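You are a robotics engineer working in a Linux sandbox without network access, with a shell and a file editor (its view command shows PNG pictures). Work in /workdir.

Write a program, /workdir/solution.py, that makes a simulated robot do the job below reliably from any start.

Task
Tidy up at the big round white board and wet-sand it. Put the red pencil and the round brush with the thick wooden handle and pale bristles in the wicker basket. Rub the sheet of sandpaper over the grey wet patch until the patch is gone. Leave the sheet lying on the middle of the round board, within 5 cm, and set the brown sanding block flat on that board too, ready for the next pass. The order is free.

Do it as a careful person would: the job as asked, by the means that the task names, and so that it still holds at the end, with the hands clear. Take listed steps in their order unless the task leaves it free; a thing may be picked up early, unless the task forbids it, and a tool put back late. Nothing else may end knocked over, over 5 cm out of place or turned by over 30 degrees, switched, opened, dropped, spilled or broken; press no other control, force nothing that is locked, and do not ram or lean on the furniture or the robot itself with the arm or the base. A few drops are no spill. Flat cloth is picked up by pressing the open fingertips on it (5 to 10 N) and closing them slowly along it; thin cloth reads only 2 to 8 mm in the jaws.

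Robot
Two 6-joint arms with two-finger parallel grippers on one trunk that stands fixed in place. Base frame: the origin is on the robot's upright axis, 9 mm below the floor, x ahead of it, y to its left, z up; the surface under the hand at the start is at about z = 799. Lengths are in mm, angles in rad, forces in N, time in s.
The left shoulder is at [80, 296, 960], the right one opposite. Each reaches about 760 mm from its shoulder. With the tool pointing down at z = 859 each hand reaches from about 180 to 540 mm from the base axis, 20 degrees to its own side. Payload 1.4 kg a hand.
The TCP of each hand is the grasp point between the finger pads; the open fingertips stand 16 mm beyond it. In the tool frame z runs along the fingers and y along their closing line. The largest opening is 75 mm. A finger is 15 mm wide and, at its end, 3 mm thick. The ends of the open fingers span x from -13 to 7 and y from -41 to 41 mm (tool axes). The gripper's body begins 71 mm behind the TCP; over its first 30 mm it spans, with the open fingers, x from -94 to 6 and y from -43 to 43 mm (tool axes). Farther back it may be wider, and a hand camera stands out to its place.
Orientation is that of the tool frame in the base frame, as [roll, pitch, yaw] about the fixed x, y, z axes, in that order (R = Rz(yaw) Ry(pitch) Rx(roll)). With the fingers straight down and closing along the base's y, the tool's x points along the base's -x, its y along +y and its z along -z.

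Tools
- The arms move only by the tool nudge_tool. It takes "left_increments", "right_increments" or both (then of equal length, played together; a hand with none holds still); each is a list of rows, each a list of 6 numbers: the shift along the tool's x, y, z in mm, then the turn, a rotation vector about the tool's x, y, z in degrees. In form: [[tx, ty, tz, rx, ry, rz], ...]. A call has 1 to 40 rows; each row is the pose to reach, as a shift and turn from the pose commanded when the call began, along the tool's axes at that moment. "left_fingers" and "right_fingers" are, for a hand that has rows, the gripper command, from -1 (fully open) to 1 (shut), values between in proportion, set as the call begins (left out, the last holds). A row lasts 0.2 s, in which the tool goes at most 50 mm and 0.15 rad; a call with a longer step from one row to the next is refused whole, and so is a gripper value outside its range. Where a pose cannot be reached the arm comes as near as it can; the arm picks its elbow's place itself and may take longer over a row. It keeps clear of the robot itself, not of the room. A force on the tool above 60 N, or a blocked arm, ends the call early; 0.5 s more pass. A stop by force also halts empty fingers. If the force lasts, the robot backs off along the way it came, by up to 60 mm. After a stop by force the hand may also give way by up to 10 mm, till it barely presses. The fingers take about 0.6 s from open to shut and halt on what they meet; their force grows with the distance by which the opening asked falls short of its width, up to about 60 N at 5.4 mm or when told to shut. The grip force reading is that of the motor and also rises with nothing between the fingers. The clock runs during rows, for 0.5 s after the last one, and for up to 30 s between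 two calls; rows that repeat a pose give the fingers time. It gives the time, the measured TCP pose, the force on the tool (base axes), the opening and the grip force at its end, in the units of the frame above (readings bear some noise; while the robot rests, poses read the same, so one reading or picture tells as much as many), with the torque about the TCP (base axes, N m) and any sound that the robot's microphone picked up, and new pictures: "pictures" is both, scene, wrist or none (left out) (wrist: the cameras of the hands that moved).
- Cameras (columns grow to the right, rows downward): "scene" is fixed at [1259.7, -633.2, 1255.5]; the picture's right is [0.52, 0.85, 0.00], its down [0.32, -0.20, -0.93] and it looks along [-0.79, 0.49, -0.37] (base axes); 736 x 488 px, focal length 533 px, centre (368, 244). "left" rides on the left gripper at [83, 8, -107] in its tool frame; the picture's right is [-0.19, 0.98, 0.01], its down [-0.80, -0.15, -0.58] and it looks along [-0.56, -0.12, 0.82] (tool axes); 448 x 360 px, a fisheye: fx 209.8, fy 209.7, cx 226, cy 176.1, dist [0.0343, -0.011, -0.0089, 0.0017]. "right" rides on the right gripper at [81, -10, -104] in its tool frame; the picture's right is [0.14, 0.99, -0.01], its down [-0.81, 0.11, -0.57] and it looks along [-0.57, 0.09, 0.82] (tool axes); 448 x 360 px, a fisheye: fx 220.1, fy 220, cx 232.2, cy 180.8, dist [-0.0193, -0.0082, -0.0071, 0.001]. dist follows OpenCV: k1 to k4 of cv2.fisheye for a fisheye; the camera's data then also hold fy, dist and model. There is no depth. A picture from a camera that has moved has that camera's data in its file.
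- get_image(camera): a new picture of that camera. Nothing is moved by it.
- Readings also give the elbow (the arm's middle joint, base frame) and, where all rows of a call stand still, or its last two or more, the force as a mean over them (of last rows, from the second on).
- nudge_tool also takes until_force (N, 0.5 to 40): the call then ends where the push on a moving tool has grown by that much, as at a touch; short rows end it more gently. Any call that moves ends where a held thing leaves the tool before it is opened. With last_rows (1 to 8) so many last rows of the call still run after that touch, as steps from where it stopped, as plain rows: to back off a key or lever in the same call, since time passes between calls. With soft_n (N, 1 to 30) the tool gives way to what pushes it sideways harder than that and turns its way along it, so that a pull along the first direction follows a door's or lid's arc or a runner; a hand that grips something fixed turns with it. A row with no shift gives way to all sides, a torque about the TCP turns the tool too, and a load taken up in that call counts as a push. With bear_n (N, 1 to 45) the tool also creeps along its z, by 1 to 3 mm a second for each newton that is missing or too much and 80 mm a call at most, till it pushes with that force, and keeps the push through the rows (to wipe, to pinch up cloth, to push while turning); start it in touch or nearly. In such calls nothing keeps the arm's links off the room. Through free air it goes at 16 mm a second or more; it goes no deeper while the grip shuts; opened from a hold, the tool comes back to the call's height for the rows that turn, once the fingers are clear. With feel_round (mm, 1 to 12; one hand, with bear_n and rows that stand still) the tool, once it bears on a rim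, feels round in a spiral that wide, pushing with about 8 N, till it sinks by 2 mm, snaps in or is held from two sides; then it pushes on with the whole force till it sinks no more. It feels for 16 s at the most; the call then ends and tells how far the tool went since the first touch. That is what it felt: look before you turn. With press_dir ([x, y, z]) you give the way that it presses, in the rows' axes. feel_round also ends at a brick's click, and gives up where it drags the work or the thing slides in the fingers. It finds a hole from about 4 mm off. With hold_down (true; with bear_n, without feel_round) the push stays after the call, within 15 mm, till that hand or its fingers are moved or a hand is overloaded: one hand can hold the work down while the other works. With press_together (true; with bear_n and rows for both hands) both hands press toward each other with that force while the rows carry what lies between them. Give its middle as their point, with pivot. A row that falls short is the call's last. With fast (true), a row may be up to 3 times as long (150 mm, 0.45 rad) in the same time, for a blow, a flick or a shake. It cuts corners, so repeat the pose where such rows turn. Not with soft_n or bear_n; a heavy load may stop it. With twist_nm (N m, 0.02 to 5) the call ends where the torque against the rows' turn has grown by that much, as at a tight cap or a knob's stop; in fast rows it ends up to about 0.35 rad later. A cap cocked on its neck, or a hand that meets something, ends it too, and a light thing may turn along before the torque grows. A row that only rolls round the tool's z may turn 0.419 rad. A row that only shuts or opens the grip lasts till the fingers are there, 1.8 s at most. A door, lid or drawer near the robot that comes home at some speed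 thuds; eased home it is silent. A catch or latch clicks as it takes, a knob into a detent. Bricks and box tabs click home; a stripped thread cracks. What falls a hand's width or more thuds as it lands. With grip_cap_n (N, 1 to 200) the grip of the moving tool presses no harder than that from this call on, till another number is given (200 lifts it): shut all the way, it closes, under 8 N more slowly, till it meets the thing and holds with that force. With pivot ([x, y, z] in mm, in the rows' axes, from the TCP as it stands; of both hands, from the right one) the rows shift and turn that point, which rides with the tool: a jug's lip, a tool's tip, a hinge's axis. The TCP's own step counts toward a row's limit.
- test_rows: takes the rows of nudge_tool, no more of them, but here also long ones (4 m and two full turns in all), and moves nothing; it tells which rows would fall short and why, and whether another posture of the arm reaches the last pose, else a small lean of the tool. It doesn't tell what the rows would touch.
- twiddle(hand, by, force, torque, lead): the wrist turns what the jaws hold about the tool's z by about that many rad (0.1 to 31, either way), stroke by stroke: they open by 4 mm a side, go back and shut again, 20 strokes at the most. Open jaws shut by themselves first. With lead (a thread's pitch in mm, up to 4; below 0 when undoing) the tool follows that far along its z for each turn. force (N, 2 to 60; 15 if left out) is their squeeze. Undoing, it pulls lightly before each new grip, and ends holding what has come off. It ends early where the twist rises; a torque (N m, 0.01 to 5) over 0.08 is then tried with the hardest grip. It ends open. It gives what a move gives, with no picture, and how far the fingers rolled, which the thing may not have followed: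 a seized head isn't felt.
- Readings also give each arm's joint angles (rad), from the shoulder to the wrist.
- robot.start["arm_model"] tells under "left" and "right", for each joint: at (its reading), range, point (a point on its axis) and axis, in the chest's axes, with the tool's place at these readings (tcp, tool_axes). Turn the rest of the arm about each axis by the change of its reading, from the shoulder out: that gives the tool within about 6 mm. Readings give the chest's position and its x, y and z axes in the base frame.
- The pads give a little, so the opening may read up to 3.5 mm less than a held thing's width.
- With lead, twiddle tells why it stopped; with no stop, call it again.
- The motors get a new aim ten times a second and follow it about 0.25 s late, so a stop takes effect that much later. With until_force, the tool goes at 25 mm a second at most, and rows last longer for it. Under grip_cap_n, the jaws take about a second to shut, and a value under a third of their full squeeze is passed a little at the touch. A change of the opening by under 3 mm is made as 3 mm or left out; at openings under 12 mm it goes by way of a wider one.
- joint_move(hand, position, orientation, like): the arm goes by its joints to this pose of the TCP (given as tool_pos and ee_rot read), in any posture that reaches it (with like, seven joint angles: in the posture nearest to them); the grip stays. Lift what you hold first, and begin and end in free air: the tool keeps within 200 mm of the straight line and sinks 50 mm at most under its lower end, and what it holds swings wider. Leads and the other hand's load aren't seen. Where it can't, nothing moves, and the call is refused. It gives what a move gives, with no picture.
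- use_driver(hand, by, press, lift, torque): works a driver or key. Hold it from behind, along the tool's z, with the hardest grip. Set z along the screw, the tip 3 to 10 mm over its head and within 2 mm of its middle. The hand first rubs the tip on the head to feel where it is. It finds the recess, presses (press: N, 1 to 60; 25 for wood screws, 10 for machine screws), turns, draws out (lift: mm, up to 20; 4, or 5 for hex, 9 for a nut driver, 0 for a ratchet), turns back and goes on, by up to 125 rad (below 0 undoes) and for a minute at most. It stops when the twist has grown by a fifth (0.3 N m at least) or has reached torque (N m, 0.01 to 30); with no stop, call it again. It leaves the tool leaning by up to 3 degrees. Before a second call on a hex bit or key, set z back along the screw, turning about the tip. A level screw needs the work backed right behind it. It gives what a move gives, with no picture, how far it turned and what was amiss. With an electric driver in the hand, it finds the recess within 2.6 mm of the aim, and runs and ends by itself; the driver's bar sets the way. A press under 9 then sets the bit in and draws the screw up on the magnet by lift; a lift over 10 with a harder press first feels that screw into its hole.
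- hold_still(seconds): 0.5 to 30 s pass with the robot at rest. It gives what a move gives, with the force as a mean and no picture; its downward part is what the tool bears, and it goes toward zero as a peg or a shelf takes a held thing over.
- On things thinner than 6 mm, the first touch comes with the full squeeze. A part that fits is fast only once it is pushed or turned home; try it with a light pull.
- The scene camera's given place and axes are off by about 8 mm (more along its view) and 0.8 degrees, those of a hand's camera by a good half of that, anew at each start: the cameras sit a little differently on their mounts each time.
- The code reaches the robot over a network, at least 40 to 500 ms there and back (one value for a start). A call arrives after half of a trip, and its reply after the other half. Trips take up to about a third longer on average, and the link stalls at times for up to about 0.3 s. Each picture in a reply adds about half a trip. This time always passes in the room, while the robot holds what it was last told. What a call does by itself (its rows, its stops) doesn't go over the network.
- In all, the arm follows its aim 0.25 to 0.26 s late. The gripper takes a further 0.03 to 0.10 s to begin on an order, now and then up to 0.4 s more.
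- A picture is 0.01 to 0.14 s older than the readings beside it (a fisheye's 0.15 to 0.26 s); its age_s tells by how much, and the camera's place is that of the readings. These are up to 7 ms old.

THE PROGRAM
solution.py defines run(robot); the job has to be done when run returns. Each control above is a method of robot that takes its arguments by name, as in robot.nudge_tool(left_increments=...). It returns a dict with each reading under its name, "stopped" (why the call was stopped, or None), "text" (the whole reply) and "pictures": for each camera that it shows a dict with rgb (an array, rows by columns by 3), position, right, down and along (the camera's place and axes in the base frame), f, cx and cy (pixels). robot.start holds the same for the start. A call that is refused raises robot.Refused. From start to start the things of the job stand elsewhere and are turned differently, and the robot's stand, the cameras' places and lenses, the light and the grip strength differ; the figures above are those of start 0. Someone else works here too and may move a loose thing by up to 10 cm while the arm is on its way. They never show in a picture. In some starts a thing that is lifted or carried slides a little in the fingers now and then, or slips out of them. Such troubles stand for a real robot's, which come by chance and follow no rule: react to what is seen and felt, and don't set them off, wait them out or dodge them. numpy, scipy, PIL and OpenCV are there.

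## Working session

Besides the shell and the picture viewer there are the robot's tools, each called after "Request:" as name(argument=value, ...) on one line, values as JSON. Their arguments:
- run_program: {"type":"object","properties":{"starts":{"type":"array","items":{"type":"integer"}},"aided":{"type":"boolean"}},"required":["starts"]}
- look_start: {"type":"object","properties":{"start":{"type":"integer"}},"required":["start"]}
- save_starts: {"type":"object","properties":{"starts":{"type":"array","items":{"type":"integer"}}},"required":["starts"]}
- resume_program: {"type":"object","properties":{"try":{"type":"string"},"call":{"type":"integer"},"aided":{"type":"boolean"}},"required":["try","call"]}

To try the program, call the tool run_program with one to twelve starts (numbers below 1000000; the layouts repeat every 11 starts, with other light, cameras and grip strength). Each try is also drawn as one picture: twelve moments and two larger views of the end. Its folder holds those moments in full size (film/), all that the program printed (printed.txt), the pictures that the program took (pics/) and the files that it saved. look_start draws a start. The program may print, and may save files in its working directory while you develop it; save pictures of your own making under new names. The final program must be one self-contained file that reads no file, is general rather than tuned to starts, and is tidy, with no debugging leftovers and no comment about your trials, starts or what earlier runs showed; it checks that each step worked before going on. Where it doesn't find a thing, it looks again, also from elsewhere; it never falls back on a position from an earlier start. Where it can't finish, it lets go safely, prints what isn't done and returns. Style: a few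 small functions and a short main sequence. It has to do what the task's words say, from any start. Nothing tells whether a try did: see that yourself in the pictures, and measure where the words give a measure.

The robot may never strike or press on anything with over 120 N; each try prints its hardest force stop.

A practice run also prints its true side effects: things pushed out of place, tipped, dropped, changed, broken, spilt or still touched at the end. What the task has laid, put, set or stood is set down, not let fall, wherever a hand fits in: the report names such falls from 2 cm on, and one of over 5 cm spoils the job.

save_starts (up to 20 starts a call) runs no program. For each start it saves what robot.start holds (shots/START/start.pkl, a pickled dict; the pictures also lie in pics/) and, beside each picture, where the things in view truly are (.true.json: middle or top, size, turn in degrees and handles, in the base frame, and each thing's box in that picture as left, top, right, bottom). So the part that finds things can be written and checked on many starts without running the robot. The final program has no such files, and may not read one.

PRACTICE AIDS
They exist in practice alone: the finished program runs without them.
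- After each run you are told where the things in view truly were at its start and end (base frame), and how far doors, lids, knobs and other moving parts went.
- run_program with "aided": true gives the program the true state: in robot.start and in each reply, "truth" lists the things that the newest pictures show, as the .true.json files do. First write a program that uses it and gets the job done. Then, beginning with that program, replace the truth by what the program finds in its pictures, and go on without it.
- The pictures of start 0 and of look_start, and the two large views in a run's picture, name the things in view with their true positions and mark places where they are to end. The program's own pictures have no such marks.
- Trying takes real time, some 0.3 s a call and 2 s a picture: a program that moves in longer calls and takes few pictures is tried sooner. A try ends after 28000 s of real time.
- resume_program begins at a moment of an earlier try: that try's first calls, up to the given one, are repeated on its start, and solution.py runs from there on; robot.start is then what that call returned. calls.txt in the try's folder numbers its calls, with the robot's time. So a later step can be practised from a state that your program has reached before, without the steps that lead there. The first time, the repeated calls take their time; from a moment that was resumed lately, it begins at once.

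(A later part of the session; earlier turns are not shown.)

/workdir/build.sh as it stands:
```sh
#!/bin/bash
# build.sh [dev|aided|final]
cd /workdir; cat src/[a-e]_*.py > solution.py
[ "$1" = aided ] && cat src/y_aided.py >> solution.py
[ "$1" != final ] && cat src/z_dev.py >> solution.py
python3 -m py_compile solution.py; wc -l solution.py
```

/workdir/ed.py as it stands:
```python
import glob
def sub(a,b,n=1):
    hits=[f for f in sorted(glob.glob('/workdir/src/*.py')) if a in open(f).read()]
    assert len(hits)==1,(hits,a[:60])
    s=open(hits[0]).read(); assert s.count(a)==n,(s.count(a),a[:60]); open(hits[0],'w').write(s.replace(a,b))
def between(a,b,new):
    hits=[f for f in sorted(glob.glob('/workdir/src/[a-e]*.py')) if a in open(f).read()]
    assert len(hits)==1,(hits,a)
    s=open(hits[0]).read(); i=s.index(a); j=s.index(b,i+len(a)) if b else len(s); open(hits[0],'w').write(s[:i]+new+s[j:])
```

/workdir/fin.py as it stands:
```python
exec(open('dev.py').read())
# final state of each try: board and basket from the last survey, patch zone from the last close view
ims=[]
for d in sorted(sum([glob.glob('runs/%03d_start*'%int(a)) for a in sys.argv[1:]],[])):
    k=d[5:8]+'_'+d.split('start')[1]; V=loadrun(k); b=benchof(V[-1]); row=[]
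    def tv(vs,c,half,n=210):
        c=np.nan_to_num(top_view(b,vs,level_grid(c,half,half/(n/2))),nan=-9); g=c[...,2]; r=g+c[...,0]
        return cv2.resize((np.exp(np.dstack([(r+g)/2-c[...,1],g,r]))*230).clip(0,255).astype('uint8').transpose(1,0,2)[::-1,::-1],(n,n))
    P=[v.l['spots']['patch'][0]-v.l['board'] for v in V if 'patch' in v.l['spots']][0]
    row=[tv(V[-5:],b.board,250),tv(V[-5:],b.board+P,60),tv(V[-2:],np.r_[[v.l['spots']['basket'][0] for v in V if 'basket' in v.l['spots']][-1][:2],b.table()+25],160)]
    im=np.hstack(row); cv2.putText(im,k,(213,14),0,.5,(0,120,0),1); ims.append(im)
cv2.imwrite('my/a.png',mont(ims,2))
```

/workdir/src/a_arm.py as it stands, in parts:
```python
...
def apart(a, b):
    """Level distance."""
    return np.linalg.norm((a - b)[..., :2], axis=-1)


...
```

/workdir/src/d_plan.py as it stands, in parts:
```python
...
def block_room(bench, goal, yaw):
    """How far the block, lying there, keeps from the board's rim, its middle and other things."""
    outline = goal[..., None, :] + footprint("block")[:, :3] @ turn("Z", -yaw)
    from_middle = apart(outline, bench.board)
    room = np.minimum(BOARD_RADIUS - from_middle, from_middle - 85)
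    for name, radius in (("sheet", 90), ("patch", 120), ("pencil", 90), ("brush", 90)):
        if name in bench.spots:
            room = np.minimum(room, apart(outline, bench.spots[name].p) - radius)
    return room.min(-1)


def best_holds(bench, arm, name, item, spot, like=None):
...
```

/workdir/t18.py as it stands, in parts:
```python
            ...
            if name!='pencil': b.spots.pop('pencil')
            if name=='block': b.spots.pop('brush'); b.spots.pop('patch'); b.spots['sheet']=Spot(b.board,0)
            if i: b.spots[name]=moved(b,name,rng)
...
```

View /workdir/my/a.png

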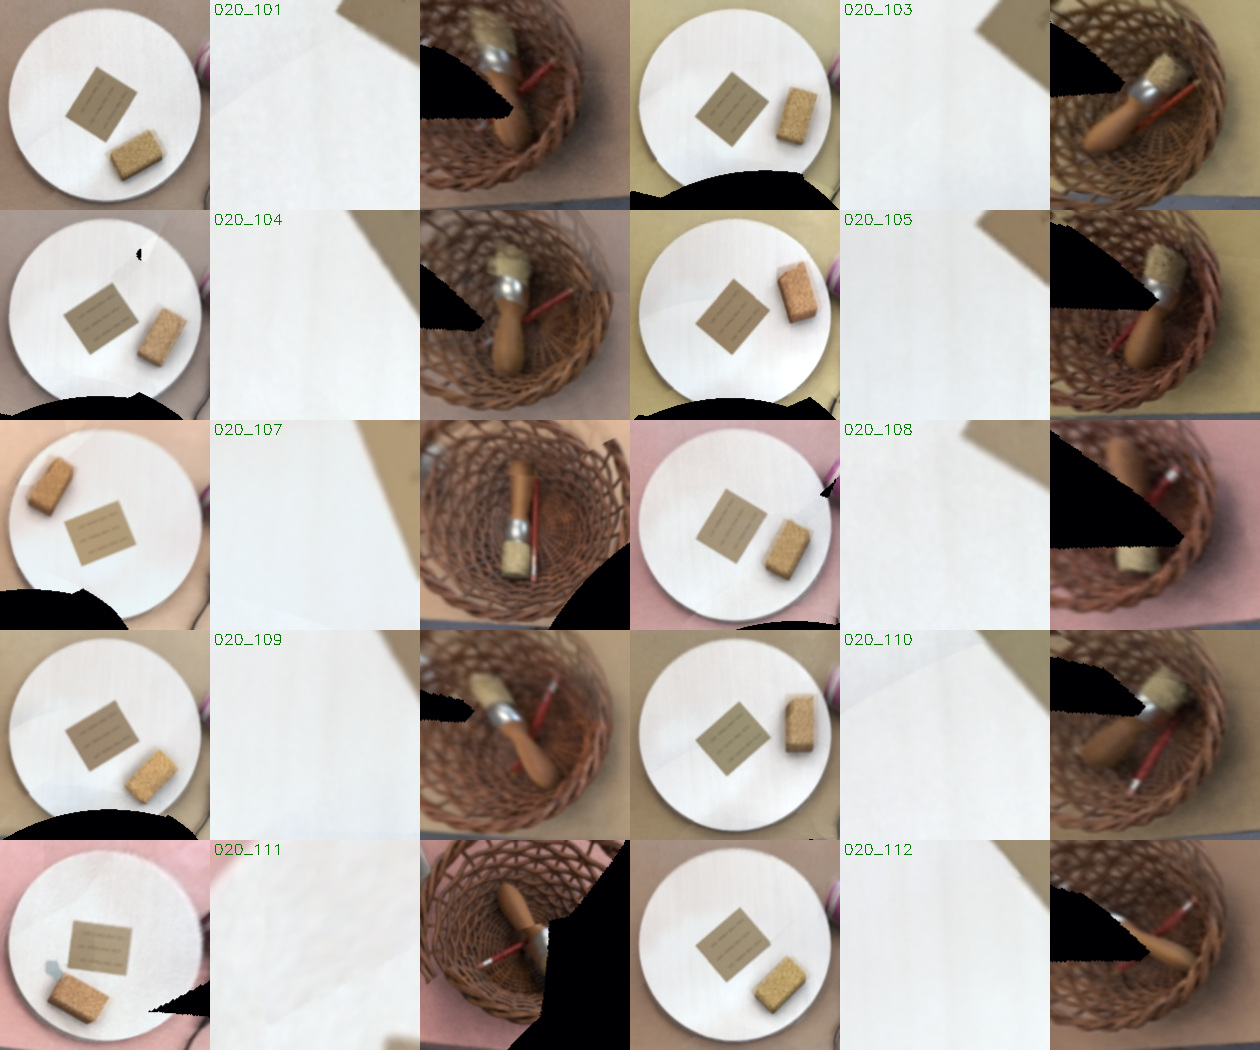

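```bash
cd /workdir && grep -n "DK\|BL\b\|FI\b" src/*.py; python3 t18.py 1 | sed -n '/^block/,$p' > /tmp/before.txt; cat /tmp/before.txt; grep -n "block_room" -r src
```

```text
block unmoved
[[   0.     0.     1.7   16.3    2.5   11.7   10.    10.     0.     0.   209.8  385.4  312.5  345.1  -43.7    0.7]
 [   0.     0.     1.4   15.4    2.    15.4   10.    10.     0.     0.   211.6  389.8  327.8  333.5 -445.1    0.3]
 [   0.     0.     0.1   15.7    0.4   15.7    0.     0.     0.     0.   223.9  388.3  319.1  378.3  -48.3    0.7]
 [   0.     0.     0.    20.7    0.4   20.7    0.     0.     0.     0.   232.8  407.5  331.4  263.   -94.9    0.7]
 [   0.     0.     0.9   12.2    1.3   12.2    5.     5.     0.     0.   214.4  382.7  312.5  318.3  -80.2    0.7]
 [   0.     0.     2.4   13.9    3.    13.9   10.    10.     0.     0.   201.6  388.6  315.1  342.2 -108.6    0.6]
 [   0.     0.     0.8   20.4    1.5   13.     5.    10.     0.     0.   231.9  412.1  356.3  301.   -30.1    0.7]
 [   0.     0.     1.8   12.8    2.3   11.    10.     5.     0.     0.   204.7  395.3  305.3  308.8  -51.6    0.6]
 [   0.     0.     1.1   12.     1.5   16.8   10.     0.     0.     0.   212.7  372.9  325.2  313.5 -255.2    0.4]
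 [   0.     0.     0.9   15.3    1.9   15.3    5.    15.     0.     0.   220.   409.3  323.6  359.7    2.6    0.7]
 [   0.     0.     0.    17.9    0.4   17.9    0.     0.     0.     0.   229.7  390.1  301.7  316.6  -98.1    0.6]]
moved 0 0
[]
src/e_steps.py:119:    bench.tick("block", block and block_room(bench, block.p, block.yaw) > -5)
src/d_plan.py:78:        room = block_room(bench, goal, yaw)
src/d_plan.py:92:def block_room(bench, goal, yaw):
```

```bash
cd /workdir && python3 - <<'E'
from ed import *
sub('''            room = np.minimum(room, apart(outline, bench.spots[name].p) - radius)
''','''            room = np.minimum(room, apart(outline, bench.spots[name].p) - radius)
    if bench.wet_zone:
        room = np.minimum(room, apart(outline - bench.board, bench.wet_zone.p) - 40)
''')
E
sed -i "s/b.spots.pop('brush'); b.spots.pop('patch');/b.spots.pop('brush'); b.wet_zone=Disc(b.spots.pop('patch').p-b.board,40);/" t18.py; bash build.sh dev; python3 t18.py 1 | sed -n '/^block/,$p'
```

```text
1198 solution.py
block unmoved
[[   0.     0.     1.7   16.3    2.5   11.7   10.    10.     0.     0.   209.8  385.4  312.5  345.1  -43.7    0.8]
 [   0.     0.     1.4   15.4    2.3   13.4    5.    10.     0.     0.   211.6  389.8  327.8  333.5 -445.1    0.3]
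 [   0.     0.     0.1   15.7    0.4   15.7    0.     0.     0.     0.   223.9  388.3  319.1  378.3  -48.3    0.7]
 [   0.     0.     0.    20.7    0.4   20.7    0.     0.     0.     0.   232.8  407.5  331.4  263.   -94.9    0.7]
 [   0.     0.     0.9   12.2    1.3   12.2    5.     5.     0.     0.   214.4  382.7  312.5  318.3  -80.2    0.7]
 [   0.     0.     2.4   13.9    3.    13.9   10.    10.     0.     0.   201.6  388.6  315.1  342.2 -108.6    0.7]
 [   0.     0.     0.8   20.4    1.5   13.     5.    10.     0.     0.   231.9  412.1  356.3  301.   -30.1    0.8]
 [   0.     0.     1.8   12.8    2.3   11.    10.     5.     0.     0.   204.7  395.3  305.3  308.8  -51.6    0.7]
 [   0.     0.     1.1   12.     1.5   16.8   10.     0.     0.     0.   212.7  372.9  325.2  313.5 -255.2    0.4]
 [   0.     0.     0.9   15.3    1.9   15.3    5.    15.     0.     0.   220.   409.3  323.6  359.7    2.6    0.7]
 [   0.     0.     0.    17.9    0.4   17.9    0.     0.     0.     0.   229.7  390.1  301.7  316.6  -98.1    0.7]]
moved 0 0
[]
```

Request:
run_program(starts=[111,113,114,115,116,117,118,119,120,121,122])

```text
start 111: the program ran to its end; ended at 419 s after 234 calls; force stops 0; side effects: none; picture: runs/021_start111/film.png
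truly, at the start (base frame, mm): pencil middle [495.0, -595.0, 822.0], turned -2.0 degrees; wicker basket middle [423.0, -253.0, 839.0], turned 89.0 degrees; round wax brush middle [523.0, -451.0, 812.0], turned 164.0 degrees; 220-grit sandpaper middle [361.0, -761.0, 819.0], its own corners [[416.0, -832.0, 819.0], [421.0, -693.0, 819.0], [306.0, -689.0, 819.0], [301.0, -829.0, 819.0]], 100% lying open; round board middle [476.0, -738.0, 806.0], turned 84.0 degrees; sanding block middle [336.0, -444.0, 808.0], turned -179.0 degrees; cotton rag middle [466.0, 418.0, 794.0], its own corners [[579.0, 295.0, 794.0], [588.0, 520.0, 796.0], [367.0, 532.0, 794.0], [358.0, 307.0, 794.0]], 100% lying open; dark wax jar lid middle [483.0, 124.0, 861.0], turned -125.0 degrees; dark wax jar middle [483.0, 124.0, 829.0], turned -125.0 degrees; white paint jar lid middle [643.0, 221.0, 881.0], turned 55.0 degrees; white paint jar middle [643.0, 221.0, 839.0], turned 55.0 degrees; top coat tin lid middle [442.0, 22.0, 893.0], turned 64.0 degrees; top coat tin middle [442.0, 22.0, 843.0], turned 64.0 degrees; rinse pot middle [672.0, 424.0, 847.0], turned 84.0 degrees; wax tin middle [460.0, -16.0, 925.0], turned 76.0 degrees; wax tin lid middle [460.0, -16.0, 958.0], turned 76.0 degrees
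truly, at the end (base frame, mm): pencil middle [428.0, -245.0, 818.0], turned 64.0 degrees; wicker basket middle [422.0, -254.0, 839.0], turned 89.0 degrees; round wax brush middle [424.0, -251.0, 832.0], turned -152.0 degrees; 220-grit sandpaper middle [470.0, -722.0, 819.0], its own corners [[560.0, -731.0, 819.0], [461.0, -632.0, 819.0], [380.0, -713.0, 819.0], [479.0, -812.0, 819.0]], 100% lying open; round board middle [476.0, -738.0, 806.0], turned 84.0 degrees; sanding block middle [325.0, -746.0, 833.0], turned 90.0 degrees; wax tin lid middle [460.0, -16.0, 958.0], turned 76.0 degrees; wax tin middle [460.0, -16.0, 925.0], turned 76.0 degrees; top coat tin lid middle [442.0, 22.0, 893.0], turned 64.0 degrees; wood primer tin lid middle [518.0, -56.0, 893.0], turned 42.0 degrees; top coat tin middle [442.0, 22.0, 843.0], turned 64.0 degrees; wood primer tin middle [518.0, -56.0, 843.0], turned 42.0 degrees; cotton rag middle [466.0, 418.0, 794.0], its own corners [[579.0, 295.0, 794.0], [588.0, 520.0, 796.0], [367.0, 532.0, 794.0], [358.0, 307.0, 794.0]], 100% lying open; dark wax jar lid middle [483.0, 124.0, 861.0], turned -125.0 degrees; dark wax jar middle [483.0, 124.0, 829.0], turned -125.0 degrees; teal paint jar lid middle [595.0, 21.0, 850.0], turned 83.0 degrees
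truly, parts that move: spray trigger turns from 0 (shut) to 18 (open) degrees: -0 at the start, -0 to -0 on the way, -0 at the end; dryer heat switch slides from 0 (shut) to 14 (open) mm: 14 at the start, 14 to 14 on the way, 14 at the end; dryer speed switch slides from 0 (shut) to 14 (open) mm: 0 at the start, 0 to 0 on the way, 0 at the end
Done: put the pencil in the basket
Done: put the round brush in the basket
Done: sand the wet patch away
Done: leave the sheet on the middle of the board
Done: set the sanding block on the board

start 113: the program ran to its end; ended at 346 s after 201 calls; force stops 0; side effects: none; picture: runs/021_start113/film.png
truly, at the start (base frame, mm): pencil middle [463.0, -210.0, 822.0], turned -11.0 degrees; wicker basket middle [349.0, 119.0, 838.0], turned 80.0 degrees; round wax brush middle [545.0, -28.0, 811.0], turned -89.0 degrees; 220-grit sandpaper middle [341.0, -403.0, 818.0], its own corners [[402.0, -470.0, 818.0], [394.0, -330.0, 818.0], [279.0, -337.0, 818.0], [287.0, -477.0, 818.0]], 100% lying open; round board middle [453.0, -370.0, 805.0], turned 89.0 degrees; sanding block middle [269.0, -95.0, 808.0], turned -1.0 degrees; wood primer tin lid middle [433.0, 313.0, 893.0], turned 47.0 degrees; teal paint jar lid middle [500.0, 370.0, 849.0], turned 84.0 degrees; wood primer tin middle [433.0, 313.0, 842.0], turned 47.0 degrees; teal paint jar middle [500.0, 370.0, 823.0], turned 84.0 degrees; wax tin middle [372.0, 347.0, 925.0], turned 81.0 degrees; wax tin lid middle [372.0, 347.0, 958.0], turned 81.0 degrees; top coat tin lid middle [350.0, 383.0, 893.0], turned 69.0 degrees; top coat tin middle [350.0, 383.0, 842.0], turned 69.0 degrees; dark wax jar lid middle [428.0, 496.0, 861.0],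 turned -97.0 degrees; dark wax jar middle [428.0, 496.0, 829.0], turned -97.0 degrees
truly, at the end (base frame, mm): pencil middle [357.0, 127.0, 823.0], turned -40.0 degrees; wicker basket middle [349.0, 118.0, 838.0], turned 81.0 degrees; round wax brush middle [343.0, 113.0, 832.0], turned -40.0 degrees; 220-grit sandpaper middle [443.0, -365.0, 818.0], its own corners [[533.0, -378.0, 818.0], [439.0, -275.0, 818.0], [354.0, -352.0, 818.0], [448.0, -455.0, 818.0]], 100% lying open; round board middle [453.0, -370.0, 805.0], turned 89.0 degrees; sanding block middle [415.0, -513.0, 833.0], turned -16.0 degrees; wax tin lid middle [372.0, 347.0, 958.0], turned 81.0 degrees; top coat tin lid middle [350.0, 383.0, 893.0], turned 69.0 degrees; wax tin middle [372.0, 347.0, 925.0], turned 81.0 degrees; top coat tin middle [350.0, 383.0, 842.0], turned 69.0 degrees; dark wax jar lid middle [428.0, 496.0, 861.0], turned -97.0 degrees; wood primer tin lid middle [433.0, 313.0, 893.0], turned 47.0 degrees; dark wax jar middle [428.0, 496.0, 829.0], turned -97.0 degrees; wood primer tin middle [433.0, 313.0, 842.0], turned 47.0 degrees; teal paint jar lid middle [500.0, 370.0, 849.0], turned 84.0 degrees; teal paint jar middle [500.0, 370.0, 823.0], turned 84.0 degrees
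truly, parts that move: dryer heat switch slides from 0 (shut) to 14 (open) mm: 14 at the start, 14 to 14 on the way, 14 at the end; spray trigger turns from 0 (shut) to 18 (open) degrees: -0 at the start, -0 to -0 on the way, -0 at the end; dryer speed switch slides from 0 (shut) to 14 (open) mm: 0 at the start, 0 to 0 on the way, 0 at the end
Done: put the pencil in the basket
Done: put the round brush in the basket
Done: sand the wet patch away
Done: leave the sheet on the middle of the board
Done: set the sanding block on the board

start 114: the program ran to its end; ended at 314 s after 163 calls; force stops 0; side effects: none; picture: runs/021_start114/film.png
truly, at the start (base frame, mm): pencil middle [511.0, -191.0, 823.0], turned 156.0 degrees; wicker basket middle [367.0, 125.0, 840.0], turned 87.0 degrees; round wax brush middle [565.0, -26.0, 813.0], turned 79.0 degrees; 220-grit sandpaper middle [363.0, -387.0, 820.0], its own corners [[424.0, -454.0, 819.0], [417.0, -314.0, 819.0], [302.0, -320.0, 819.0], [309.0, -459.0, 819.0]], 100% lying open; round board middle [476.0, -355.0, 806.0], turned 89.0 degrees; sanding block middle [323.0, -84.0, 809.0], turned 175.0 degrees; wax tin middle [404.0, 363.0, 926.0], turned 81.0 degrees; wax tin lid middle [403.0, 363.0, 959.0], turned 81.0 degrees; top coat tin lid middle [382.0, 400.0, 894.0], turned 69.0 degrees; top coat tin middle [382.0, 400.0, 843.0], turned 69.0 degrees; wood primer tin lid middle [464.0, 328.0, 894.0], turned 47.0 degrees; wood primer tin middle [464.0, 328.0, 843.0], turned 47.0 degrees; dark wax jar lid middle [480.0, 505.0, 861.0], turned -162.0 degrees; dryer heat switch middle [377.0, -624.0, 814.0], slid to 14.0 (shut 0.0, open 14.0); dryer speed switch middle [430.0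, -651.0, 824.0], slid to 0.0 (shut 0.0, open 14.0); spray bottle middle [654.0, 117.0, 870.0], turned 89.0 degrees
truly, at the end (base frame, mm): pencil middle [359.0, 112.0, 824.0], turned -35.0 degrees; wicker basket middle [357.0, 118.0, 840.0], turned 84.0 degrees; round wax brush middle [343.0, 130.0, 836.0], turned 20.0 degrees; 220-grit sandpaper middle [457.0, -345.0, 819.0], its own corners [[544.0, -368.0, 819.0], [462.0, -254.0, 819.0], [369.0, -322.0, 819.0], [451.0, -435.0, 819.0]], 100% lying open; round board middle [476.0, -355.0, 806.0], turned 89.0 degrees; sanding block middle [477.0, -504.0, 834.0], turned -176.0 degrees; wax tin lid middle [403.0, 363.0, 959.0], turned 81.0 degrees; wax tin middle [404.0, 363.0, 926.0], turned 81.0 degrees; top coat tin lid middle [382.0, 400.0, 894.0], turned 69.0 degrees; top coat tin middle [382.0, 400.0, 843.0], turned 69.0 degrees; wood primer tin lid middle [464.0, 328.0, 894.0], turned 47.0 degrees; dark wax jar lid middle [480.0, 505.0, 861.0], turned -162.0 degrees; wood primer tin middle [464.0, 328.0, 843.0], turned 47.0 degrees; dark wax jar middle [480.0, 505.0, 830.0], turned -162.0 degrees; teal paint jar lid middle [559.0, 418.0, 850.0], turned 71.0 degrees; teal paint jar middle [559.0, 418.0, 824.0], turned 71.0 degrees
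truly, parts that move: dryer heat switch slides from 0 (shut) to 14 (open) mm: 14 at the start, 14 to 14 on the way, 14 at the end; dryer speed switch slides from 0 (shut) to 14 (open) mm: 0 at the start, 0 to 0 on the way, 0 at the end; spray trigger turns from 0 (shut) to 18 (open) degrees: -0 at the start, -0 to -0 on the way, -0 at the end
Done: put the pencil in the basket
Done: put the round brush in the basket
Done: sand the wet patch away
Done: leave the sheet on the middle of the board
Done: set the sanding block on the board

start 115: the program ran to its end; ended at 268 s after 167 calls; force stops 0; side effects: none; picture: runs/021_start115/film.png
truly, at the start (base frame, mm): pencil middle [522.0, -239.0, 828.0], turned -146.0 degrees; wicker basket middle [427.0, 73.0, 845.0], turned 96.0 degrees; round wax brush middle [609.0, -40.0, 818.0], turned 79.0 degrees; 220-grit sandpaper middle [381.0, -415.0, 825.0], its own corners [[439.0, -484.0, 825.0], [439.0, -344.0, 825.0], [324.0, -345.0, 825.0], [324.0, -485.0, 825.0]], 100% lying open; round board middle [496.0, -388.0, 812.0], turned 86.0 degrees; sanding block middle [350.0, -110.0, 814.0], turned 166.0 degrees; top coat tin lid middle [435.0, 370.0, 899.0], turned 66.0 degrees; top coat tin middle [435.0, 370.0, 849.0], turned 66.0 degrees; wax tin middle [455.0, 333.0, 931.0], turned 78.0 degrees; wax tin lid middle [455.0, 333.0, 964.0], turned 78.0 degrees; wood primer tin lid middle [514.0, 295.0, 899.0], turned 44.0 degrees; wood primer tin middle [514.0, 295.0, 849.0], turned 44.0 degrees; dark wax jar lid middle [495.0, 476.0, 864.0], turned -91.0 degrees; dark wax jar middle [495.0, 476.0, 834.0], turned -91.0 degrees; teal paint jar lid middle [602.0, 407.0, 856.0],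 turned 103.0 degrees; teal paint jar middle [602.0, 407.0, 830.0], turned 103.0 degrees
truly, at the end (base frame, mm): pencil middle [426.0, 70.0, 827.0], turned -61.0 degrees; wicker basket middle [424.0, 75.0, 845.0], turned 94.0 degrees; round wax brush middle [424.0, 81.0, 840.0], turned -5.0 degrees; 220-grit sandpaper middle [480.0, -381.0, 825.0], its own corners [[568.0, -404.0, 825.0], [486.0, -290.0, 825.0], [393.0, -357.0, 825.0], [475.0, -471.0, 825.0]], 100% lying open; round board middle [496.0, -388.0, 812.0], turned 86.0 degrees; sanding block middle [499.0, -535.0, 839.0], turned -178.0 degrees; wax tin lid middle [455.0, 333.0, 964.0], turned 78.0 degrees; top coat tin lid middle [435.0, 370.0, 899.0], turned 66.0 degrees; wax tin middle [455.0, 333.0, 931.0], turned 78.0 degrees; top coat tin middle [435.0, 370.0, 849.0], turned 66.0 degrees; dark wax jar lid middle [495.0, 476.0, 864.0], turned -91.0 degrees; wood primer tin lid middle [514.0, 295.0, 899.0], turned 44.0 degrees; dark wax jar middle [495.0, 476.0, 834.0], turned -91.0 degrees; wood primer tin middle [514.0, 295.0, 849.0], turned 44.0 degrees; teal paint jar lid middle [602.0, 407.0, 856.0], turned 103.0 degrees; teal paint jar middle [602.0, 407.0, 830.0], turned 103.0 degrees
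truly, parts that move: dryer heat switch slides from 0 (shut) to 14 (open) mm: 14 at the start, 14 to 14 on the way, 14 at the end; dryer speed switch slides from 0 (shut) to 14 (open) mm: 0 at the start, 0 to 0 on the way, 0 at the end; spray trigger turns from 0 (shut) to 18 (open) degrees: -0 at the start, -0 to -0 on the way, -0 at the end
Done: put the pencil in the basket
Done: put the round brush in the basket
Done: sand the wet patch away
Done: leave the sheet on the middle of the board
Done: set the sanding block on the board

start 116: the program ran to its end; ended at 274 s after 173 calls; force stops 0; side effects: none; picture: runs/021_start116/film.png
truly, at the start (base frame, mm): pencil middle [514.0, -154.0, 819.0], turned 26.0 degrees; wicker basket middle [392.0, 181.0, 835.0], turned 89.0 degrees; round wax brush middle [581.0, 44.0, 808.0], turned 103.0 degrees; 220-grit sandpaper middle [402.0, -355.0, 815.0], its own corners [[465.0, -420.0, 815.0], [453.0, -280.0, 815.0], [338.0, -290.0, 815.0], [350.0, -429.0, 815.0]], 100% lying open; round board middle [513.0, -319.0, 802.0], turned 91.0 degrees; sanding block middle [305.0, -33.0, 805.0], turned 21.0 degrees; wood primer tin lid middle [478.0, 363.0, 890.0], turned 49.0 degrees; wood primer tin middle [478.0, 363.0, 839.0], turned 49.0 degrees; wax tin middle [416.0, 396.0, 922.0], turned 83.0 degrees; wax tin lid middle [416.0, 396.0, 954.0], turned 83.0 degrees; top coat tin lid middle [394.0, 432.0, 890.0], turned 71.0 degrees; top coat tin middle [394.0, 432.0, 839.0], turned 71.0 degrees; spray bottle middle [675.0, 158.0, 866.0], turned 91.0 degrees; dryer heat switch middle [424.0, -592.0, 809.0], slid to 14.0 (shut 0.0, open 14.0); dark wax jar lid middle [431.0, 525.0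, 862.0], turned -136.0 degrees; spray head middle [684.0, 158.0, 953.0], turned 91.0 degrees
truly, at the end (base frame, mm): pencil middle [395.0, 187.0, 818.0], turned 138.0 degrees; wicker basket middle [393.0, 188.0, 835.0], turned 87.0 degrees; round wax brush middle [394.0, 182.0, 832.0], turned -175.0 degrees; 220-grit sandpaper middle [505.0, -315.0, 815.0], its own corners [[596.0, -322.0, 815.0], [495.0, -225.0, 815.0], [415.0, -307.0, 815.0], [516.0, -405.0, 815.0]], 100% lying open; round board middle [513.0, -320.0, 802.0], turned 91.0 degrees; sanding block middle [479.0, -463.0, 830.0], turned -15.0 degrees; wax tin lid middle [416.0, 396.0, 954.0], turned 83.0 degrees; wax tin middle [416.0, 396.0, 922.0], turned 83.0 degrees; top coat tin lid middle [394.0, 432.0, 890.0], turned 71.0 degrees; top coat tin middle [394.0, 432.0, 839.0], turned 71.0 degrees; dark wax jar lid middle [431.0, 525.0, 862.0], turned -136.0 degrees; wood primer tin lid middle [478.0, 363.0, 890.0], turned 49.0 degrees; dark wax jar middle [431.0, 525.0, 828.0], turned -136.0 degrees; wood primer tin middle [478.0, 363.0, 839.0], turned 49.0 degrees; teal paint jar lid middle [549.0, 498.0, 846.0], turned 140.0 degrees; teal paint jar middle [549.0, 498.0, 820.0], turned 140.0 degrees
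truly, parts that move: dryer heat switch slides from 0 (shut) to 14 (open) mm: 14 at the start, 14 to 14 on the way, 14 at the end; spray trigger turns from 0 (shut) to 18 (open) degrees: -0 at the start, -0 to -0 on the way, -0 at the end; dryer speed switch slides from 0 (shut) to 14 (open) mm: 0 at the start, 0 to 0 on the way, 0 at the end
Done: put the pencil in the basket
Done: put the round brush in the basket
Done: sand the wet patch away
Done: leave the sheet on the middle of the board
Done: set the sanding block on the board

start 117: the program ran to its end; ended at 267 s after 167 calls; force stops 0; side effects: none; picture: runs/021_start117/film.png
truly, at the start (base frame, mm): pencil middle [504.0, -128.0, 825.0], turned 24.0 degrees; wicker basket middle [348.0, 150.0, 842.0], turned -12.0 degrees; round wax brush middle [572.0, 26.0, 815.0], turned -97.0 degrees; 220-grit sandpaper middle [387.0, -343.0, 822.0], its own corners [[452.0, -407.0, 822.0], [437.0, -268.0, 822.0], [323.0, -280.0, 822.0], [337.0, -419.0, 822.0]], 100% lying open; round board middle [499.0, -306.0, 809.0], turned 92.0 degrees; sanding block middle [329.0, -52.0, 812.0], turned -173.0 degrees; wood primer tin lid middle [450.0, 376.0, 897.0], turned 50.0 degrees; wood primer tin middle [450.0, 376.0, 846.0], turned 50.0 degrees; wax tin middle [388.0, 408.0, 929.0], turned 84.0 degrees; wax tin lid middle [388.0, 408.0, 961.0], turned 84.0 degrees; spray bottle middle [651.0, 175.0, 873.0], turned 92.0 degrees; top coat tin middle [365.0, 443.0, 846.0], turned 72.0 degrees; teal paint jar lid middle [530.0, 509.0, 853.0], turned 81.0 degrees; spray head middle [660.0, 175.0, 960.0], turned 92.0 degrees; teal paint jar middle [530.0, 509.0, 827.0], turned 81.0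 degrees; spray trigger middle [686.0, 176.0, 940.0], turned to -0.0 degrees (shut 0.0, open 18.0)
truly, at the end (base frame, mm): pencil middle [361.0, 141.0, 821.0], turned -39.0 degrees; wicker basket middle [365.0, 133.0, 842.0], turned -10.0 degrees; round wax brush middle [365.0, 139.0, 836.0], turned -150.0 degrees; 220-grit sandpaper middle [487.0, -302.0, 822.0], its own corners [[576.0, -316.0, 822.0], [483.0, -212.0, 822.0], [397.0, -288.0, 822.0], [491.0, -393.0, 822.0]], 100% lying open; round board middle [499.0, -306.0, 809.0], turned 92.0 degrees; sanding block middle [573.0, -438.0, 837.0], turned -150.0 degrees; wax tin lid middle [388.0, 408.0, 961.0], turned 84.0 degrees; wax tin middle [388.0, 408.0, 929.0], turned 84.0 degrees; top coat tin lid middle [365.0, 443.0, 897.0], turned 72.0 degrees; dark wax jar lid middle [354.0, 536.0, 864.0], turned -126.0 degrees; wood primer tin lid middle [450.0, 376.0, 897.0], turned 50.0 degrees; top coat tin middle [365.0, 443.0, 846.0], turned 72.0 degrees; dark wax jar middle [354.0, 536.0, 832.0], turned -126.0 degrees; wood primer tin middle [450.0, 376.0, 846.0], turned 50.0 degrees; teal paint jar lid middle [530.0, 509.0, 853.0], turned 81.0 degrees; white paint jar lid middle [514.0, 740.0, 884.0], turned 151.0 degrees
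truly, parts that move: spray trigger turns from 0 (shut) to 18 (open) degrees: -0 at the start, -0 to -0 on the way, -0 at the end; dryer heat switch slides from 0 (shut) to 14 (open) mm: 14 at the start, 14 to 14 on the way, 14 at the end; dryer speed switch slides from 0 (shut) to 14 (open) mm: 0 at the start, 0 to 0 on the way, 0 at the end
Done: put the pencil in the basket
Done: put the round brush in the basket
Done: sand the wet patch away
Done: leave the sheet on the middle of the board
Done: set the sanding block on the board

start 118: the program ran to its end; ended at 343 s after 199 calls; force stops 0; side effects: none; picture: runs/021_start118/film.png
truly, at the start (base frame, mm): pencil middle [459.0, -381.0, 818.0], turned -23.0 degrees; wicker basket middle [378.0, -51.0, 835.0], turned 79.0 degrees; round wax brush middle [566.0, -247.0, 808.0], turned 89.0 degrees; 220-grit sandpaper middle [336.0, -577.0, 815.0], its own corners [[393.0, -647.0, 814.0], [394.0, -507.0, 814.0], [279.0, -507.0, 814.0], [278.0, -647.0, 814.0]], 100% lying open; round board middle [451.0, -551.0, 801.0], turned 86.0 degrees; sanding block middle [319.0, -255.0, 804.0], turned 172.0 degrees; dark wax jar lid middle [481.0, 320.0, 863.0], turned -93.0 degrees; top coat tin lid middle [395.0, 207.0, 889.0], turned 66.0 degrees; dark wax jar middle [481.0, 320.0, 828.0], turned -93.0 degrees; top coat tin middle [395.0, 207.0, 838.0], turned 66.0 degrees; wax tin middle [415.0, 170.0, 921.0], turned 78.0 degrees; wax tin lid middle [415.0, 170.0, 954.0], turned 78.0 degrees; wood primer tin lid middle [473.0, 131.0, 889.0], turned 44.0 degrees; wood primer tin middle [473.0, 131.0, 838.0], turned 44.0 degrees; teal paint jar lid middle [548.0, 179.0, 845.0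], turned 92.0 degrees; teal paint jar middle [548.0, 179.0, 819.0], turned 92.0 degrees
truly, at the end (base frame, mm): pencil middle [372.0, -77.0, 817.0], turned 15.0 degrees; wicker basket middle [378.0, -51.0, 835.0], turned 79.0 degrees; round wax brush middle [390.0, -50.0, 826.0], turned 166.0 degrees; 220-grit sandpaper middle [439.0, -546.0, 814.0], its own corners [[522.0, -582.0, 814.0], [458.0, -457.0, 814.0], [356.0, -510.0, 814.0], [420.0, -634.0, 814.0]], 100% lying open; round board middle [451.0, -551.0, 801.0], turned 86.0 degrees; sanding block middle [530.0, -419.0, 829.0], turned 149.0 degrees; wax tin lid middle [415.0, 170.0, 954.0], turned 78.0 degrees; dark wax jar lid middle [481.0, 320.0, 863.0], turned -93.0 degrees; wax tin middle [415.0, 170.0, 921.0], turned 78.0 degrees; top coat tin lid middle [395.0, 207.0, 889.0], turned 66.0 degrees; wood primer tin lid middle [473.0, 131.0, 889.0], turned 44.0 degrees; dark wax jar middle [481.0, 320.0, 828.0], turned -93.0 degrees; top coat tin middle [395.0, 207.0, 838.0], turned 66.0 degrees; wood primer tin middle [473.0, 131.0, 838.0], turned 44.0 degrees; cotton rag middle [408.0, 604.0, 790.0], its own corners [[525.0, 484.0, 790.0], [527.0, 709.0, 792.0], [306.0, 715.0, 790.0], [303.0, 490.0, 790.0]], 100% lying open; spray head middle [662.0, -90.0, 952.0], turned 86.0 degrees
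truly, parts that move: dryer heat switch slides from 0 (shut) to 14 (open) mm: 14 at the start, 14 to 14 on the way, 14 at the end; dryer speed switch slides from 0 (shut) to 14 (open) mm: 0 at the start, 0 to 0 on the way, 0 at the end; spray trigger turns from 0 (shut) to 18 (open) degrees: -0 at the start, -0 to -0 on the way, -0 at the end
Done: put the pencil in the basket
Done: put the round brush in the basket
Done: sand the wet patch away
Done: leave the sheet on the middle of the board
Done: set the sanding block on the board

start 119: the program ran to its end; ended at 329 s after 175 calls; force stops 0; side effects: none; picture: runs/021_start119/film.png
truly, at the start (base frame, mm): pencil middle [553.0, -103.0, 822.0], turned -176.0 degrees; wicker basket middle [414.0, 211.0, 839.0], turned 95.0 degrees; round wax brush middle [612.0, 98.0, 812.0], turned 79.0 degrees; 220-grit sandpaper middle [458.0, -290.0, 819.0], its own corners [[526.0, -350.0, 819.0], [503.0, -212.0, 819.0], [389.0, -231.0, 819.0], [413.0, -369.0, 819.0]], 100% lying open; round board middle [566.0, -245.0, 806.0], turned 96.0 degrees; sanding block middle [359.0, 1.0, 808.0], turned -160.0 degrees; wood primer tin lid middle [471.0, 431.0, 894.0], turned 54.0 degrees; wood primer tin middle [471.0, 431.0, 843.0], turned 54.0 degrees; wax tin middle [407.0, 459.0, 926.0], turned 88.0 degrees; spray bottle middle [685.0, 245.0, 870.0], turned 96.0 degrees; spray head middle [695.0, 246.0, 956.0], turned 96.0 degrees; top coat tin middle [381.0, 492.0, 843.0], turned 76.0 degrees; teal paint jar lid middle [531.0, 526.0, 850.0], turned 139.0 degrees; teal paint jar middle [531.0, 526.0, 824.0], turned 139.0 degrees; spray trigger middle [720.0, 248.0, 937.0], turned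 to -0.0 degrees (shut 0.0, open 18.0); dryer heat switch middle [501.0, -525.0, 813.0], slid to 14.0 (shut 0.0, open 14.0)
truly, at the end (base frame, mm): pencil middle [408.0, 229.0, 825.0], turned -38.0 degrees; wicker basket middle [396.0, 221.0, 839.0], turned 87.0 degrees; round wax brush middle [396.0, 212.0, 832.0], turned 141.0 degrees; 220-grit sandpaper middle [560.0, -238.0, 819.0], its own corners [[651.0, -242.0, 819.0], [547.0, -148.0, 819.0], [470.0, -233.0, 819.0], [574.0, -327.0, 819.0]], 100% lying open; round board middle [566.0, -245.0, 806.0], turned 96.0 degrees; sanding block middle [489.0, -374.0, 833.0], turned 149.0 degrees; wax tin lid middle [407.0, 459.0, 958.0], turned 88.0 degrees; wax tin middle [407.0, 459.0, 926.0], turned 88.0 degrees; top coat tin lid middle [381.0, 492.0, 894.0], turned 76.0 degrees; wood primer tin lid middle [471.0, 431.0, 894.0], turned 54.0 degrees; top coat tin middle [381.0, 492.0, 843.0], turned 76.0 degrees; wood primer tin middle [471.0, 431.0, 843.0], turned 54.0 degrees; dark wax jar lid middle [432.0, 592.0, 861.0], turned -76.0 degrees; dark wax jar middle [432.0, 592.0, 829.0], turned -76.0 degrees; teal paint jar lid middle [531.0, 526.0, 850.0], turned 139.0 degrees; teal paint jar middle [531.0, 526.0, 824.0], turned 139.0 degrees
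truly, parts that move: spray trigger turns from 0 (shut) to 18 (open) degrees: -0 at the start, -0 to -0 on the way, -0 at the end; dryer heat switch slides from 0 (shut) to 14 (open) mm: 14 at the start, 14 to 14 on the way, 14 at the end; dryer speed switch slides from 0 (shut) to 14 (open) mm: 0 at the start, 0 to 0 on the way, 0 at the end
Done: put the pencil in the basket
Done: put the round brush in the basket
Done: sand the wet patch away
Done: leave the sheet on the middle of the board
Done: set the sanding block on the board

start 120: the program ran to its end; ended at 366 s after 207 calls; force stops 0; side effects: none; picture: runs/021_start120/film.png
truly, at the start (base frame, mm): pencil middle [445.0, -217.0, 810.0], turned 4.0 degrees; wicker basket middle [382.0, 117.0, 826.0], turned 6.0 degrees; round wax brush middle [532.0, -43.0, 799.0], turned 78.0 degrees; 220-grit sandpaper middle [318.0, -390.0, 806.0], its own corners [[374.0, -462.0, 806.0], [377.0, -322.0, 806.0], [262.0, -319.0, 806.0], [259.0, -459.0, 806.0]], 100% lying open; round board middle [433.0, -367.0, 793.0], turned 84.0 degrees; sanding block middle [297.0, -97.0, 796.0], turned 168.0 degrees; wood primer tin lid middle [471.0, 315.0, 881.0], turned 42.0 degrees; wax tin middle [414.0, 354.0, 913.0], turned 76.0 degrees; wood primer tin middle [471.0, 315.0, 830.0], turned 42.0 degrees; wax tin lid middle [414.0, 354.0, 945.0], turned 76.0 degrees; top coat tin lid middle [395.0, 392.0, 881.0], turned 64.0 degrees; top coat tin middle [395.0, 392.0, 830.0], turned 64.0 degrees; teal paint jar lid middle [549.0, 364.0, 837.0], turned 61.0 degrees; teal paint jar middle [549.0, 364.0, 811.0], turned 61.0 degrees; dark wax jar lid middle [442.0, 483.0, 852.0], turned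 -109.0 degrees; spray bottle middle [646.0, 90.0, 857.0], turned 84.0 degrees
truly, at the end (base frame, mm): pencil middle [367.0, 89.0, 809.0], turned 125.0 degrees; wicker basket middle [381.0, 115.0, 826.0], turned 7.0 degrees; round wax brush middle [372.0, 121.0, 820.0], turned 32.0 degrees; 220-grit sandpaper middle [424.0, -364.0, 806.0], its own corners [[514.0, -377.0, 806.0], [419.0, -273.0, 806.0], [334.0, -351.0, 806.0], [429.0, -454.0, 806.0]], 100% lying open; round board middle [433.0, -367.0, 793.0], turned 84.0 degrees; sanding block middle [434.0, -515.0, 821.0], turned 179.0 degrees; wax tin lid middle [414.0, 354.0, 945.0], turned 76.0 degrees; top coat tin lid middle [395.0, 392.0, 881.0], turned 64.0 degrees; wax tin middle [414.0, 354.0, 913.0], turned 76.0 degrees; top coat tin middle [395.0, 392.0, 830.0], turned 64.0 degrees; dark wax jar lid middle [442.0, 483.0, 852.0], turned -109.0 degrees; wood primer tin lid middle [471.0, 315.0, 881.0], turned 42.0 degrees; dark wax jar middle [442.0, 483.0, 819.0], turned -109.0 degrees; wood primer tin middle [471.0, 315.0, 830.0], turned 42.0 degrees; teal paint jar lid middle [549.0, 364.0, 837.0], turned 61.0 degrees; white paint jar lid middle [618.0, 651.0, 868.0], turned 81.0 degrees
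truly, parts that move: dryer heat switch slides from 0 (shut) to 14 (open) mm: 14 at the start, 14 to 14 on the way, 14 at the end; dryer speed switch slides from 0 (shut) to 14 (open) mm: 0 at the start, 0 to 0 on the way, 0 at the end; spray trigger turns from 0 (shut) to 18 (open) degrees: -0 at the start, -0 to -0 on the way, -0 at the end
Looking again: the fingers did not get down beside the brush
Done: put the pencil in the basket
Done: put the round brush in the basket
Done: sand the wet patch away
Done: leave the sheet on the middle of the board
Done: set the sanding block on the board

start 121: the program ran to its end; ended at 344 s after 175 calls; force stops 0; side effects: none; picture: runs/021_start121/film.png
truly, at the start (base frame, mm): pencil middle [544.0, -111.0, 828.0], turned 9.0 degrees; wicker basket middle [392.0, 159.0, 845.0], turned 98.0 degrees; round wax brush middle [556.0, 47.0, 818.0], turned -92.0 degrees; 220-grit sandpaper middle [426.0, -341.0, 825.0], its own corners [[494.0, -402.0, 824.0], [472.0, -263.0, 824.0], [358.0, -281.0, 824.0], [380.0, -420.0, 824.0]], 100% lying open; round board middle [535.0, -298.0, 811.0], turned 95.0 degrees; sanding block middle [352.0, -46.0, 814.0], turned -160.0 degrees; wood primer tin lid middle [449.0, 380.0, 899.0], turned 53.0 degrees; wood primer tin middle [449.0, 380.0, 848.0], turned 53.0 degrees; wax tin middle [385.0, 408.0, 931.0], turned 87.0 degrees; wax tin lid middle [385.0, 408.0, 964.0], turned 87.0 degrees; top coat tin middle [360.0, 442.0, 848.0], turned 75.0 degrees; spray bottle middle [661.0, 190.0, 875.0], turned 95.0 degrees; teal paint jar lid middle [518.0, 478.0, 855.0], turned 108.0 degrees; dryer heat switch middle [466.0, -576.0, 819.0], slid to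 14.0 (shut 0.0, open 14.0); spray head middle [670.0, 191.0, 962.0], turned 95.0 degrees; teal paint jar middle [518.0, 478.0, 829.0], turned 108.0 degrees
truly, at the end (base frame, mm): pencil middle [371.0, 177.0, 827.0], turned 125.0 degrees; wicker basket middle [368.0, 183.0, 845.0], turned 100.0 degrees; round wax brush middle [376.0, 197.0, 838.0], turned -43.0 degrees; 220-grit sandpaper middle [527.0, -294.0, 824.0], its own corners [[617.0, -305.0, 824.0], [521.0, -204.0, 824.0], [437.0, -284.0, 824.0], [534.0, -385.0, 824.0]], 100% lying open; round board middle [535.0, -298.0, 811.0], turned 95.0 degrees; sanding block middle [534.0, -447.0, 839.0], turned 179.0 degrees; wax tin lid middle [385.0, 408.0, 964.0], turned 87.0 degrees; wax tin middle [385.0, 408.0, 931.0], turned 87.0 degrees; top coat tin lid middle [360.0, 442.0, 899.0], turned 75.0 degrees; dark wax jar lid middle [351.0, 544.0, 874.0], turned -104.0 degrees; wood primer tin lid middle [449.0, 380.0, 899.0], turned 53.0 degrees; top coat tin middle [360.0, 442.0, 848.0], turned 75.0 degrees; dark wax jar middle [351.0, 544.0, 839.0], turned -104.0 degrees; wood primer tin middle [449.0, 380.0, 848.0], turned 53.0 degrees; teal paint jar lid middle [518.0, 478.0, 855.0], turned 108.0 degrees; teal paint jar middle [518.0, 478.0, 829.0], turned 108.0 degrees
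truly, parts that move: dryer heat switch slides from 0 (shut) to 14 (open) mm: 14 at the start, 14 to 14 on the way, 14 at the end; spray trigger turns from 0 (shut) to 18 (open) degrees: -0 at the start, -0 to -0 on the way, -0 at the end; dryer speed switch slides from 0 (shut) to 14 (open) mm: 0 at the start, 0 to 0 on the way, 0 at the end
Done: put the pencil in the basket
Done: put the round brush in the basket
Done: sand the wet patch away
Done: leave the sheet on the middle of the board
Done: set the sanding block on the board

start 122: the program ran to its end; ended at 312 s after 210 calls; force stops 0; side effects: none; picture: runs/021_start122/film.png
truly, at the start (base frame, mm): pencil middle [495.0, -595.0, 822.0], turned -2.0 degrees; wicker basket middle [423.0, -253.0, 839.0], turned 89.0 degrees; round wax brush middle [523.0, -451.0, 812.0], turned 164.0 degrees; 220-grit sandpaper middle [361.0, -761.0, 819.0], its own corners [[416.0, -832.0, 819.0], [421.0, -693.0, 819.0], [306.0, -689.0, 819.0], [301.0, -829.0, 819.0]], 100% lying open; round board middle [476.0, -738.0, 806.0], turned 84.0 degrees; sanding block middle [336.0, -444.0, 808.0], turned -179.0 degrees; cotton rag middle [466.0, 418.0, 794.0], its own corners [[579.0, 295.0, 794.0], [588.0, 520.0, 796.0], [367.0, 532.0, 794.0], [358.0, 307.0, 794.0]], 100% lying open; dark wax jar lid middle [483.0, 124.0, 861.0], turned -125.0 degrees; dark wax jar middle [483.0, 124.0, 829.0], turned -125.0 degrees; white paint jar lid middle [643.0, 221.0, 881.0], turned 55.0 degrees; white paint jar middle [643.0, 221.0, 839.0], turned 55.0 degrees; top coat tin lid middle [442.0, 22.0, 893.0], turned 64.0 degrees; top coat tin middle [442.0, 22.0, 843.0], turned 64.0 degrees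; rinse pot middle [672.0, 424.0, 847.0], turned 84.0 degrees; wax tin middle [460.0, -16.0, 925.0], turned 76.0 degrees; wax tin lid middle [460.0, -16.0, 958.0], turned 76.0 degrees
truly, at the end (base frame, mm): pencil middle [419.0, -261.0, 818.0], turned 41.0 degrees; wicker basket middle [423.0, -253.0, 839.0], turned 89.0 degrees; round wax brush middle [419.0, -244.0, 833.0], turned -152.0 degrees; 220-grit sandpaper middle [463.0, -718.0, 819.0], its own corners [[548.0, -748.0, 819.0], [475.0, -629.0, 819.0], [377.0, -689.0, 819.0], [450.0, -808.0, 819.0]], 100% lying open; round board middle [476.0, -738.0, 806.0], turned 84.0 degrees; sanding block middle [309.0, -746.0, 833.0], turned 90.0 degrees; wax tin lid middle [460.0, -16.0, 958.0], turned 76.0 degrees; wax tin middle [460.0, -16.0, 925.0], turned 76.0 degrees; top coat tin lid middle [442.0, 22.0, 893.0], turned 64.0 degrees; wood primer tin lid middle [518.0, -56.0, 893.0], turned 42.0 degrees; top coat tin middle [442.0, 22.0, 843.0], turned 64.0 degrees; wood primer tin middle [518.0, -56.0, 843.0], turned 42.0 degrees; cotton rag middle [466.0, 418.0, 794.0], its own corners [[579.0, 295.0, 794.0], [588.0, 520.0, 796.0], [367.0, 532.0, 794.0], [358.0, 307.0, 794.0]], 100% lying open; dark wax jar lid middle [483.0, 124.0, 861.0], turned -125.0 degrees; dark wax jar middle [483.0, 124.0, 829.0], turned -125.0 degrees; teal paint jar lid middle [595.0, 21.0, 850.0], turned 83.0 degrees
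truly, parts that move: spray trigger turns from 0 (shut) to 18 (open) degrees: -0 at the start, -0 to -0 on the way, -0 at the end; dryer heat switch slides from 0 (shut) to 14 (open) mm: 14 at the start, 14 to 14 on the way, 14 at the end; dryer speed switch slides from 0 (shut) to 14 (open) mm: 0 at the start, 0 to 0 on the way, 0 at the end
Done: put the pencil in the basket
Done: put the round brush in the basket
Done: sand the wet patch away
Done: leave the sheet on the middle of the board
Done: set the sanding block on the board
```

```bash
cd /workdir && cp solution.py sol_v21.py && python3 fin.py 21; for s in 117 119 121 114; do echo == $s; grep "search basket\|home_in\b.*cost\|TROUBLE" runs/021_start$s/out.txt | grep '^#' | cut -c1-170; done
```

```text
== 117
# search basket v2 reach 700 fit 0.74 [334.  153.1 838.2] 1 from centre [-144.4  457.8]
# home_in pencil right cost 0.4 [ 466.1 -135.3  834.8] zaxis [  4.6   2.  -56.8] pitch 5 draw None
# search basket v9 reach 140 fit 0.63 [341.5 154.  838.2] 0 from centre [7.5 0.9]
# home_in brush right cost 3.7 [554.2  -4.6 814.7] zaxis [ 20.4  12.5 -51.7] pitch 15 draw None
# search basket v13 reach 140 fit 0.60 [334.9 139.  838.2] -0 from centre [ -6.6 -15. ]
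# home_in block right cost 5.0 [284.1 -54.3 821.6] zaxis [ 18.4  11.3 -52.7] pitch 20 draw None
# search basket v35 reach 700 fit 0.69 [341.6 136.2 841.8] 7 from centre [-136.6  441.9]
== 119
# search basket v2 reach 700 fit 0.73 [411.2 213.5 836. ] 7 from centre [-157.8  457.5]
# home_in pencil right cost 2.7 [ 473.7 -148.8  832.5] zaxis [  4.9   0.5 -56.8] pitch 5 draw None
# search basket v11 reach 140 fit 0.57 [410.6 217.2 836. ] 6 from centre [-0.6  3.8]
# home_in brush left cost 2.4 [611.4  90.3 811.8] zaxis [ 17.9  -9.1 -53.4] pitch 5 draw None
# search basket v15 reach 140 fit 0.58 [400.  222.2 836. ] 4 from centre [-10.6   5. ]
# home_in block right cost 1.7 [342.6  -0.9 816.5] zaxis [  7.5   8.1 -55.9] pitch 10 draw None
# search basket v37 reach 700 fit 0.71 [400.7 226.9 836.3] -7 from centre [-170.3  470.9]
== 121
# search basket v2 reach 700 fit 0.73 [386.8 162.8 840.3] 2 from centre [-141.9  459.7]
# home_in pencil right cost 2.1 [ 521.6 -113.8  837.3] zaxis [  9.8   1.5 -56.1] pitch 10 draw None
# search basket v9 reach 140 fit 0.58 [382.4 170.6 840.3] 1 from centre [-4.4  7.8]
# home_in brush left cost 2.9 [556.2  54.6 815.3] zaxis [ 14.6  -5.3 -54.8] pitch 5 draw None
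# search basket v13 reach 140 fit 0.56 [368.  179.9 840.3] 2 from centre [-14.4   9.4]
# home_in block right cost 1.4 [345.1 -41.8 820.8] zaxis [  7.3   8.3 -55.9] pitch 10 draw None
# search basket v35 reach 700 fit 0.67 [356.1 190.1 840.5] 1 from centre [-172.5  486.9]
== 114
# search basket v2 reach 700 fit 0.74 [363.2 128.2 835.4] 0 from centre [-104.4  484.4]
# home_in pencil right cost 0.3 [ 498.5 -191.8  831.4] zaxis [  0.  -0. -57.] pitch 0 draw None
# search basket v9 reach 140 fit 0.57 [365.1 126.  835.4] -1 from centre [ 1.9 -2.2]
# home_in brush right cost 3.1 [566.7 -25.8 811.1] zaxis [ 17.   11.4 -53.2] pitch 15 draw None
# search basket v13 reach 140 fit 0.61 [356.  129.4 835.4] -1 from centre [-9.1  3.4]
# home_in block right cost 1.6 [319.7 -80.8 817.9] zaxis [  5.8   9.4 -55.9] pitch 5 draw None
# search basket v35 reach 700 fit 0.73 [352.8 120.9 837.4] -2 from centre [-113.8  473.8]
```

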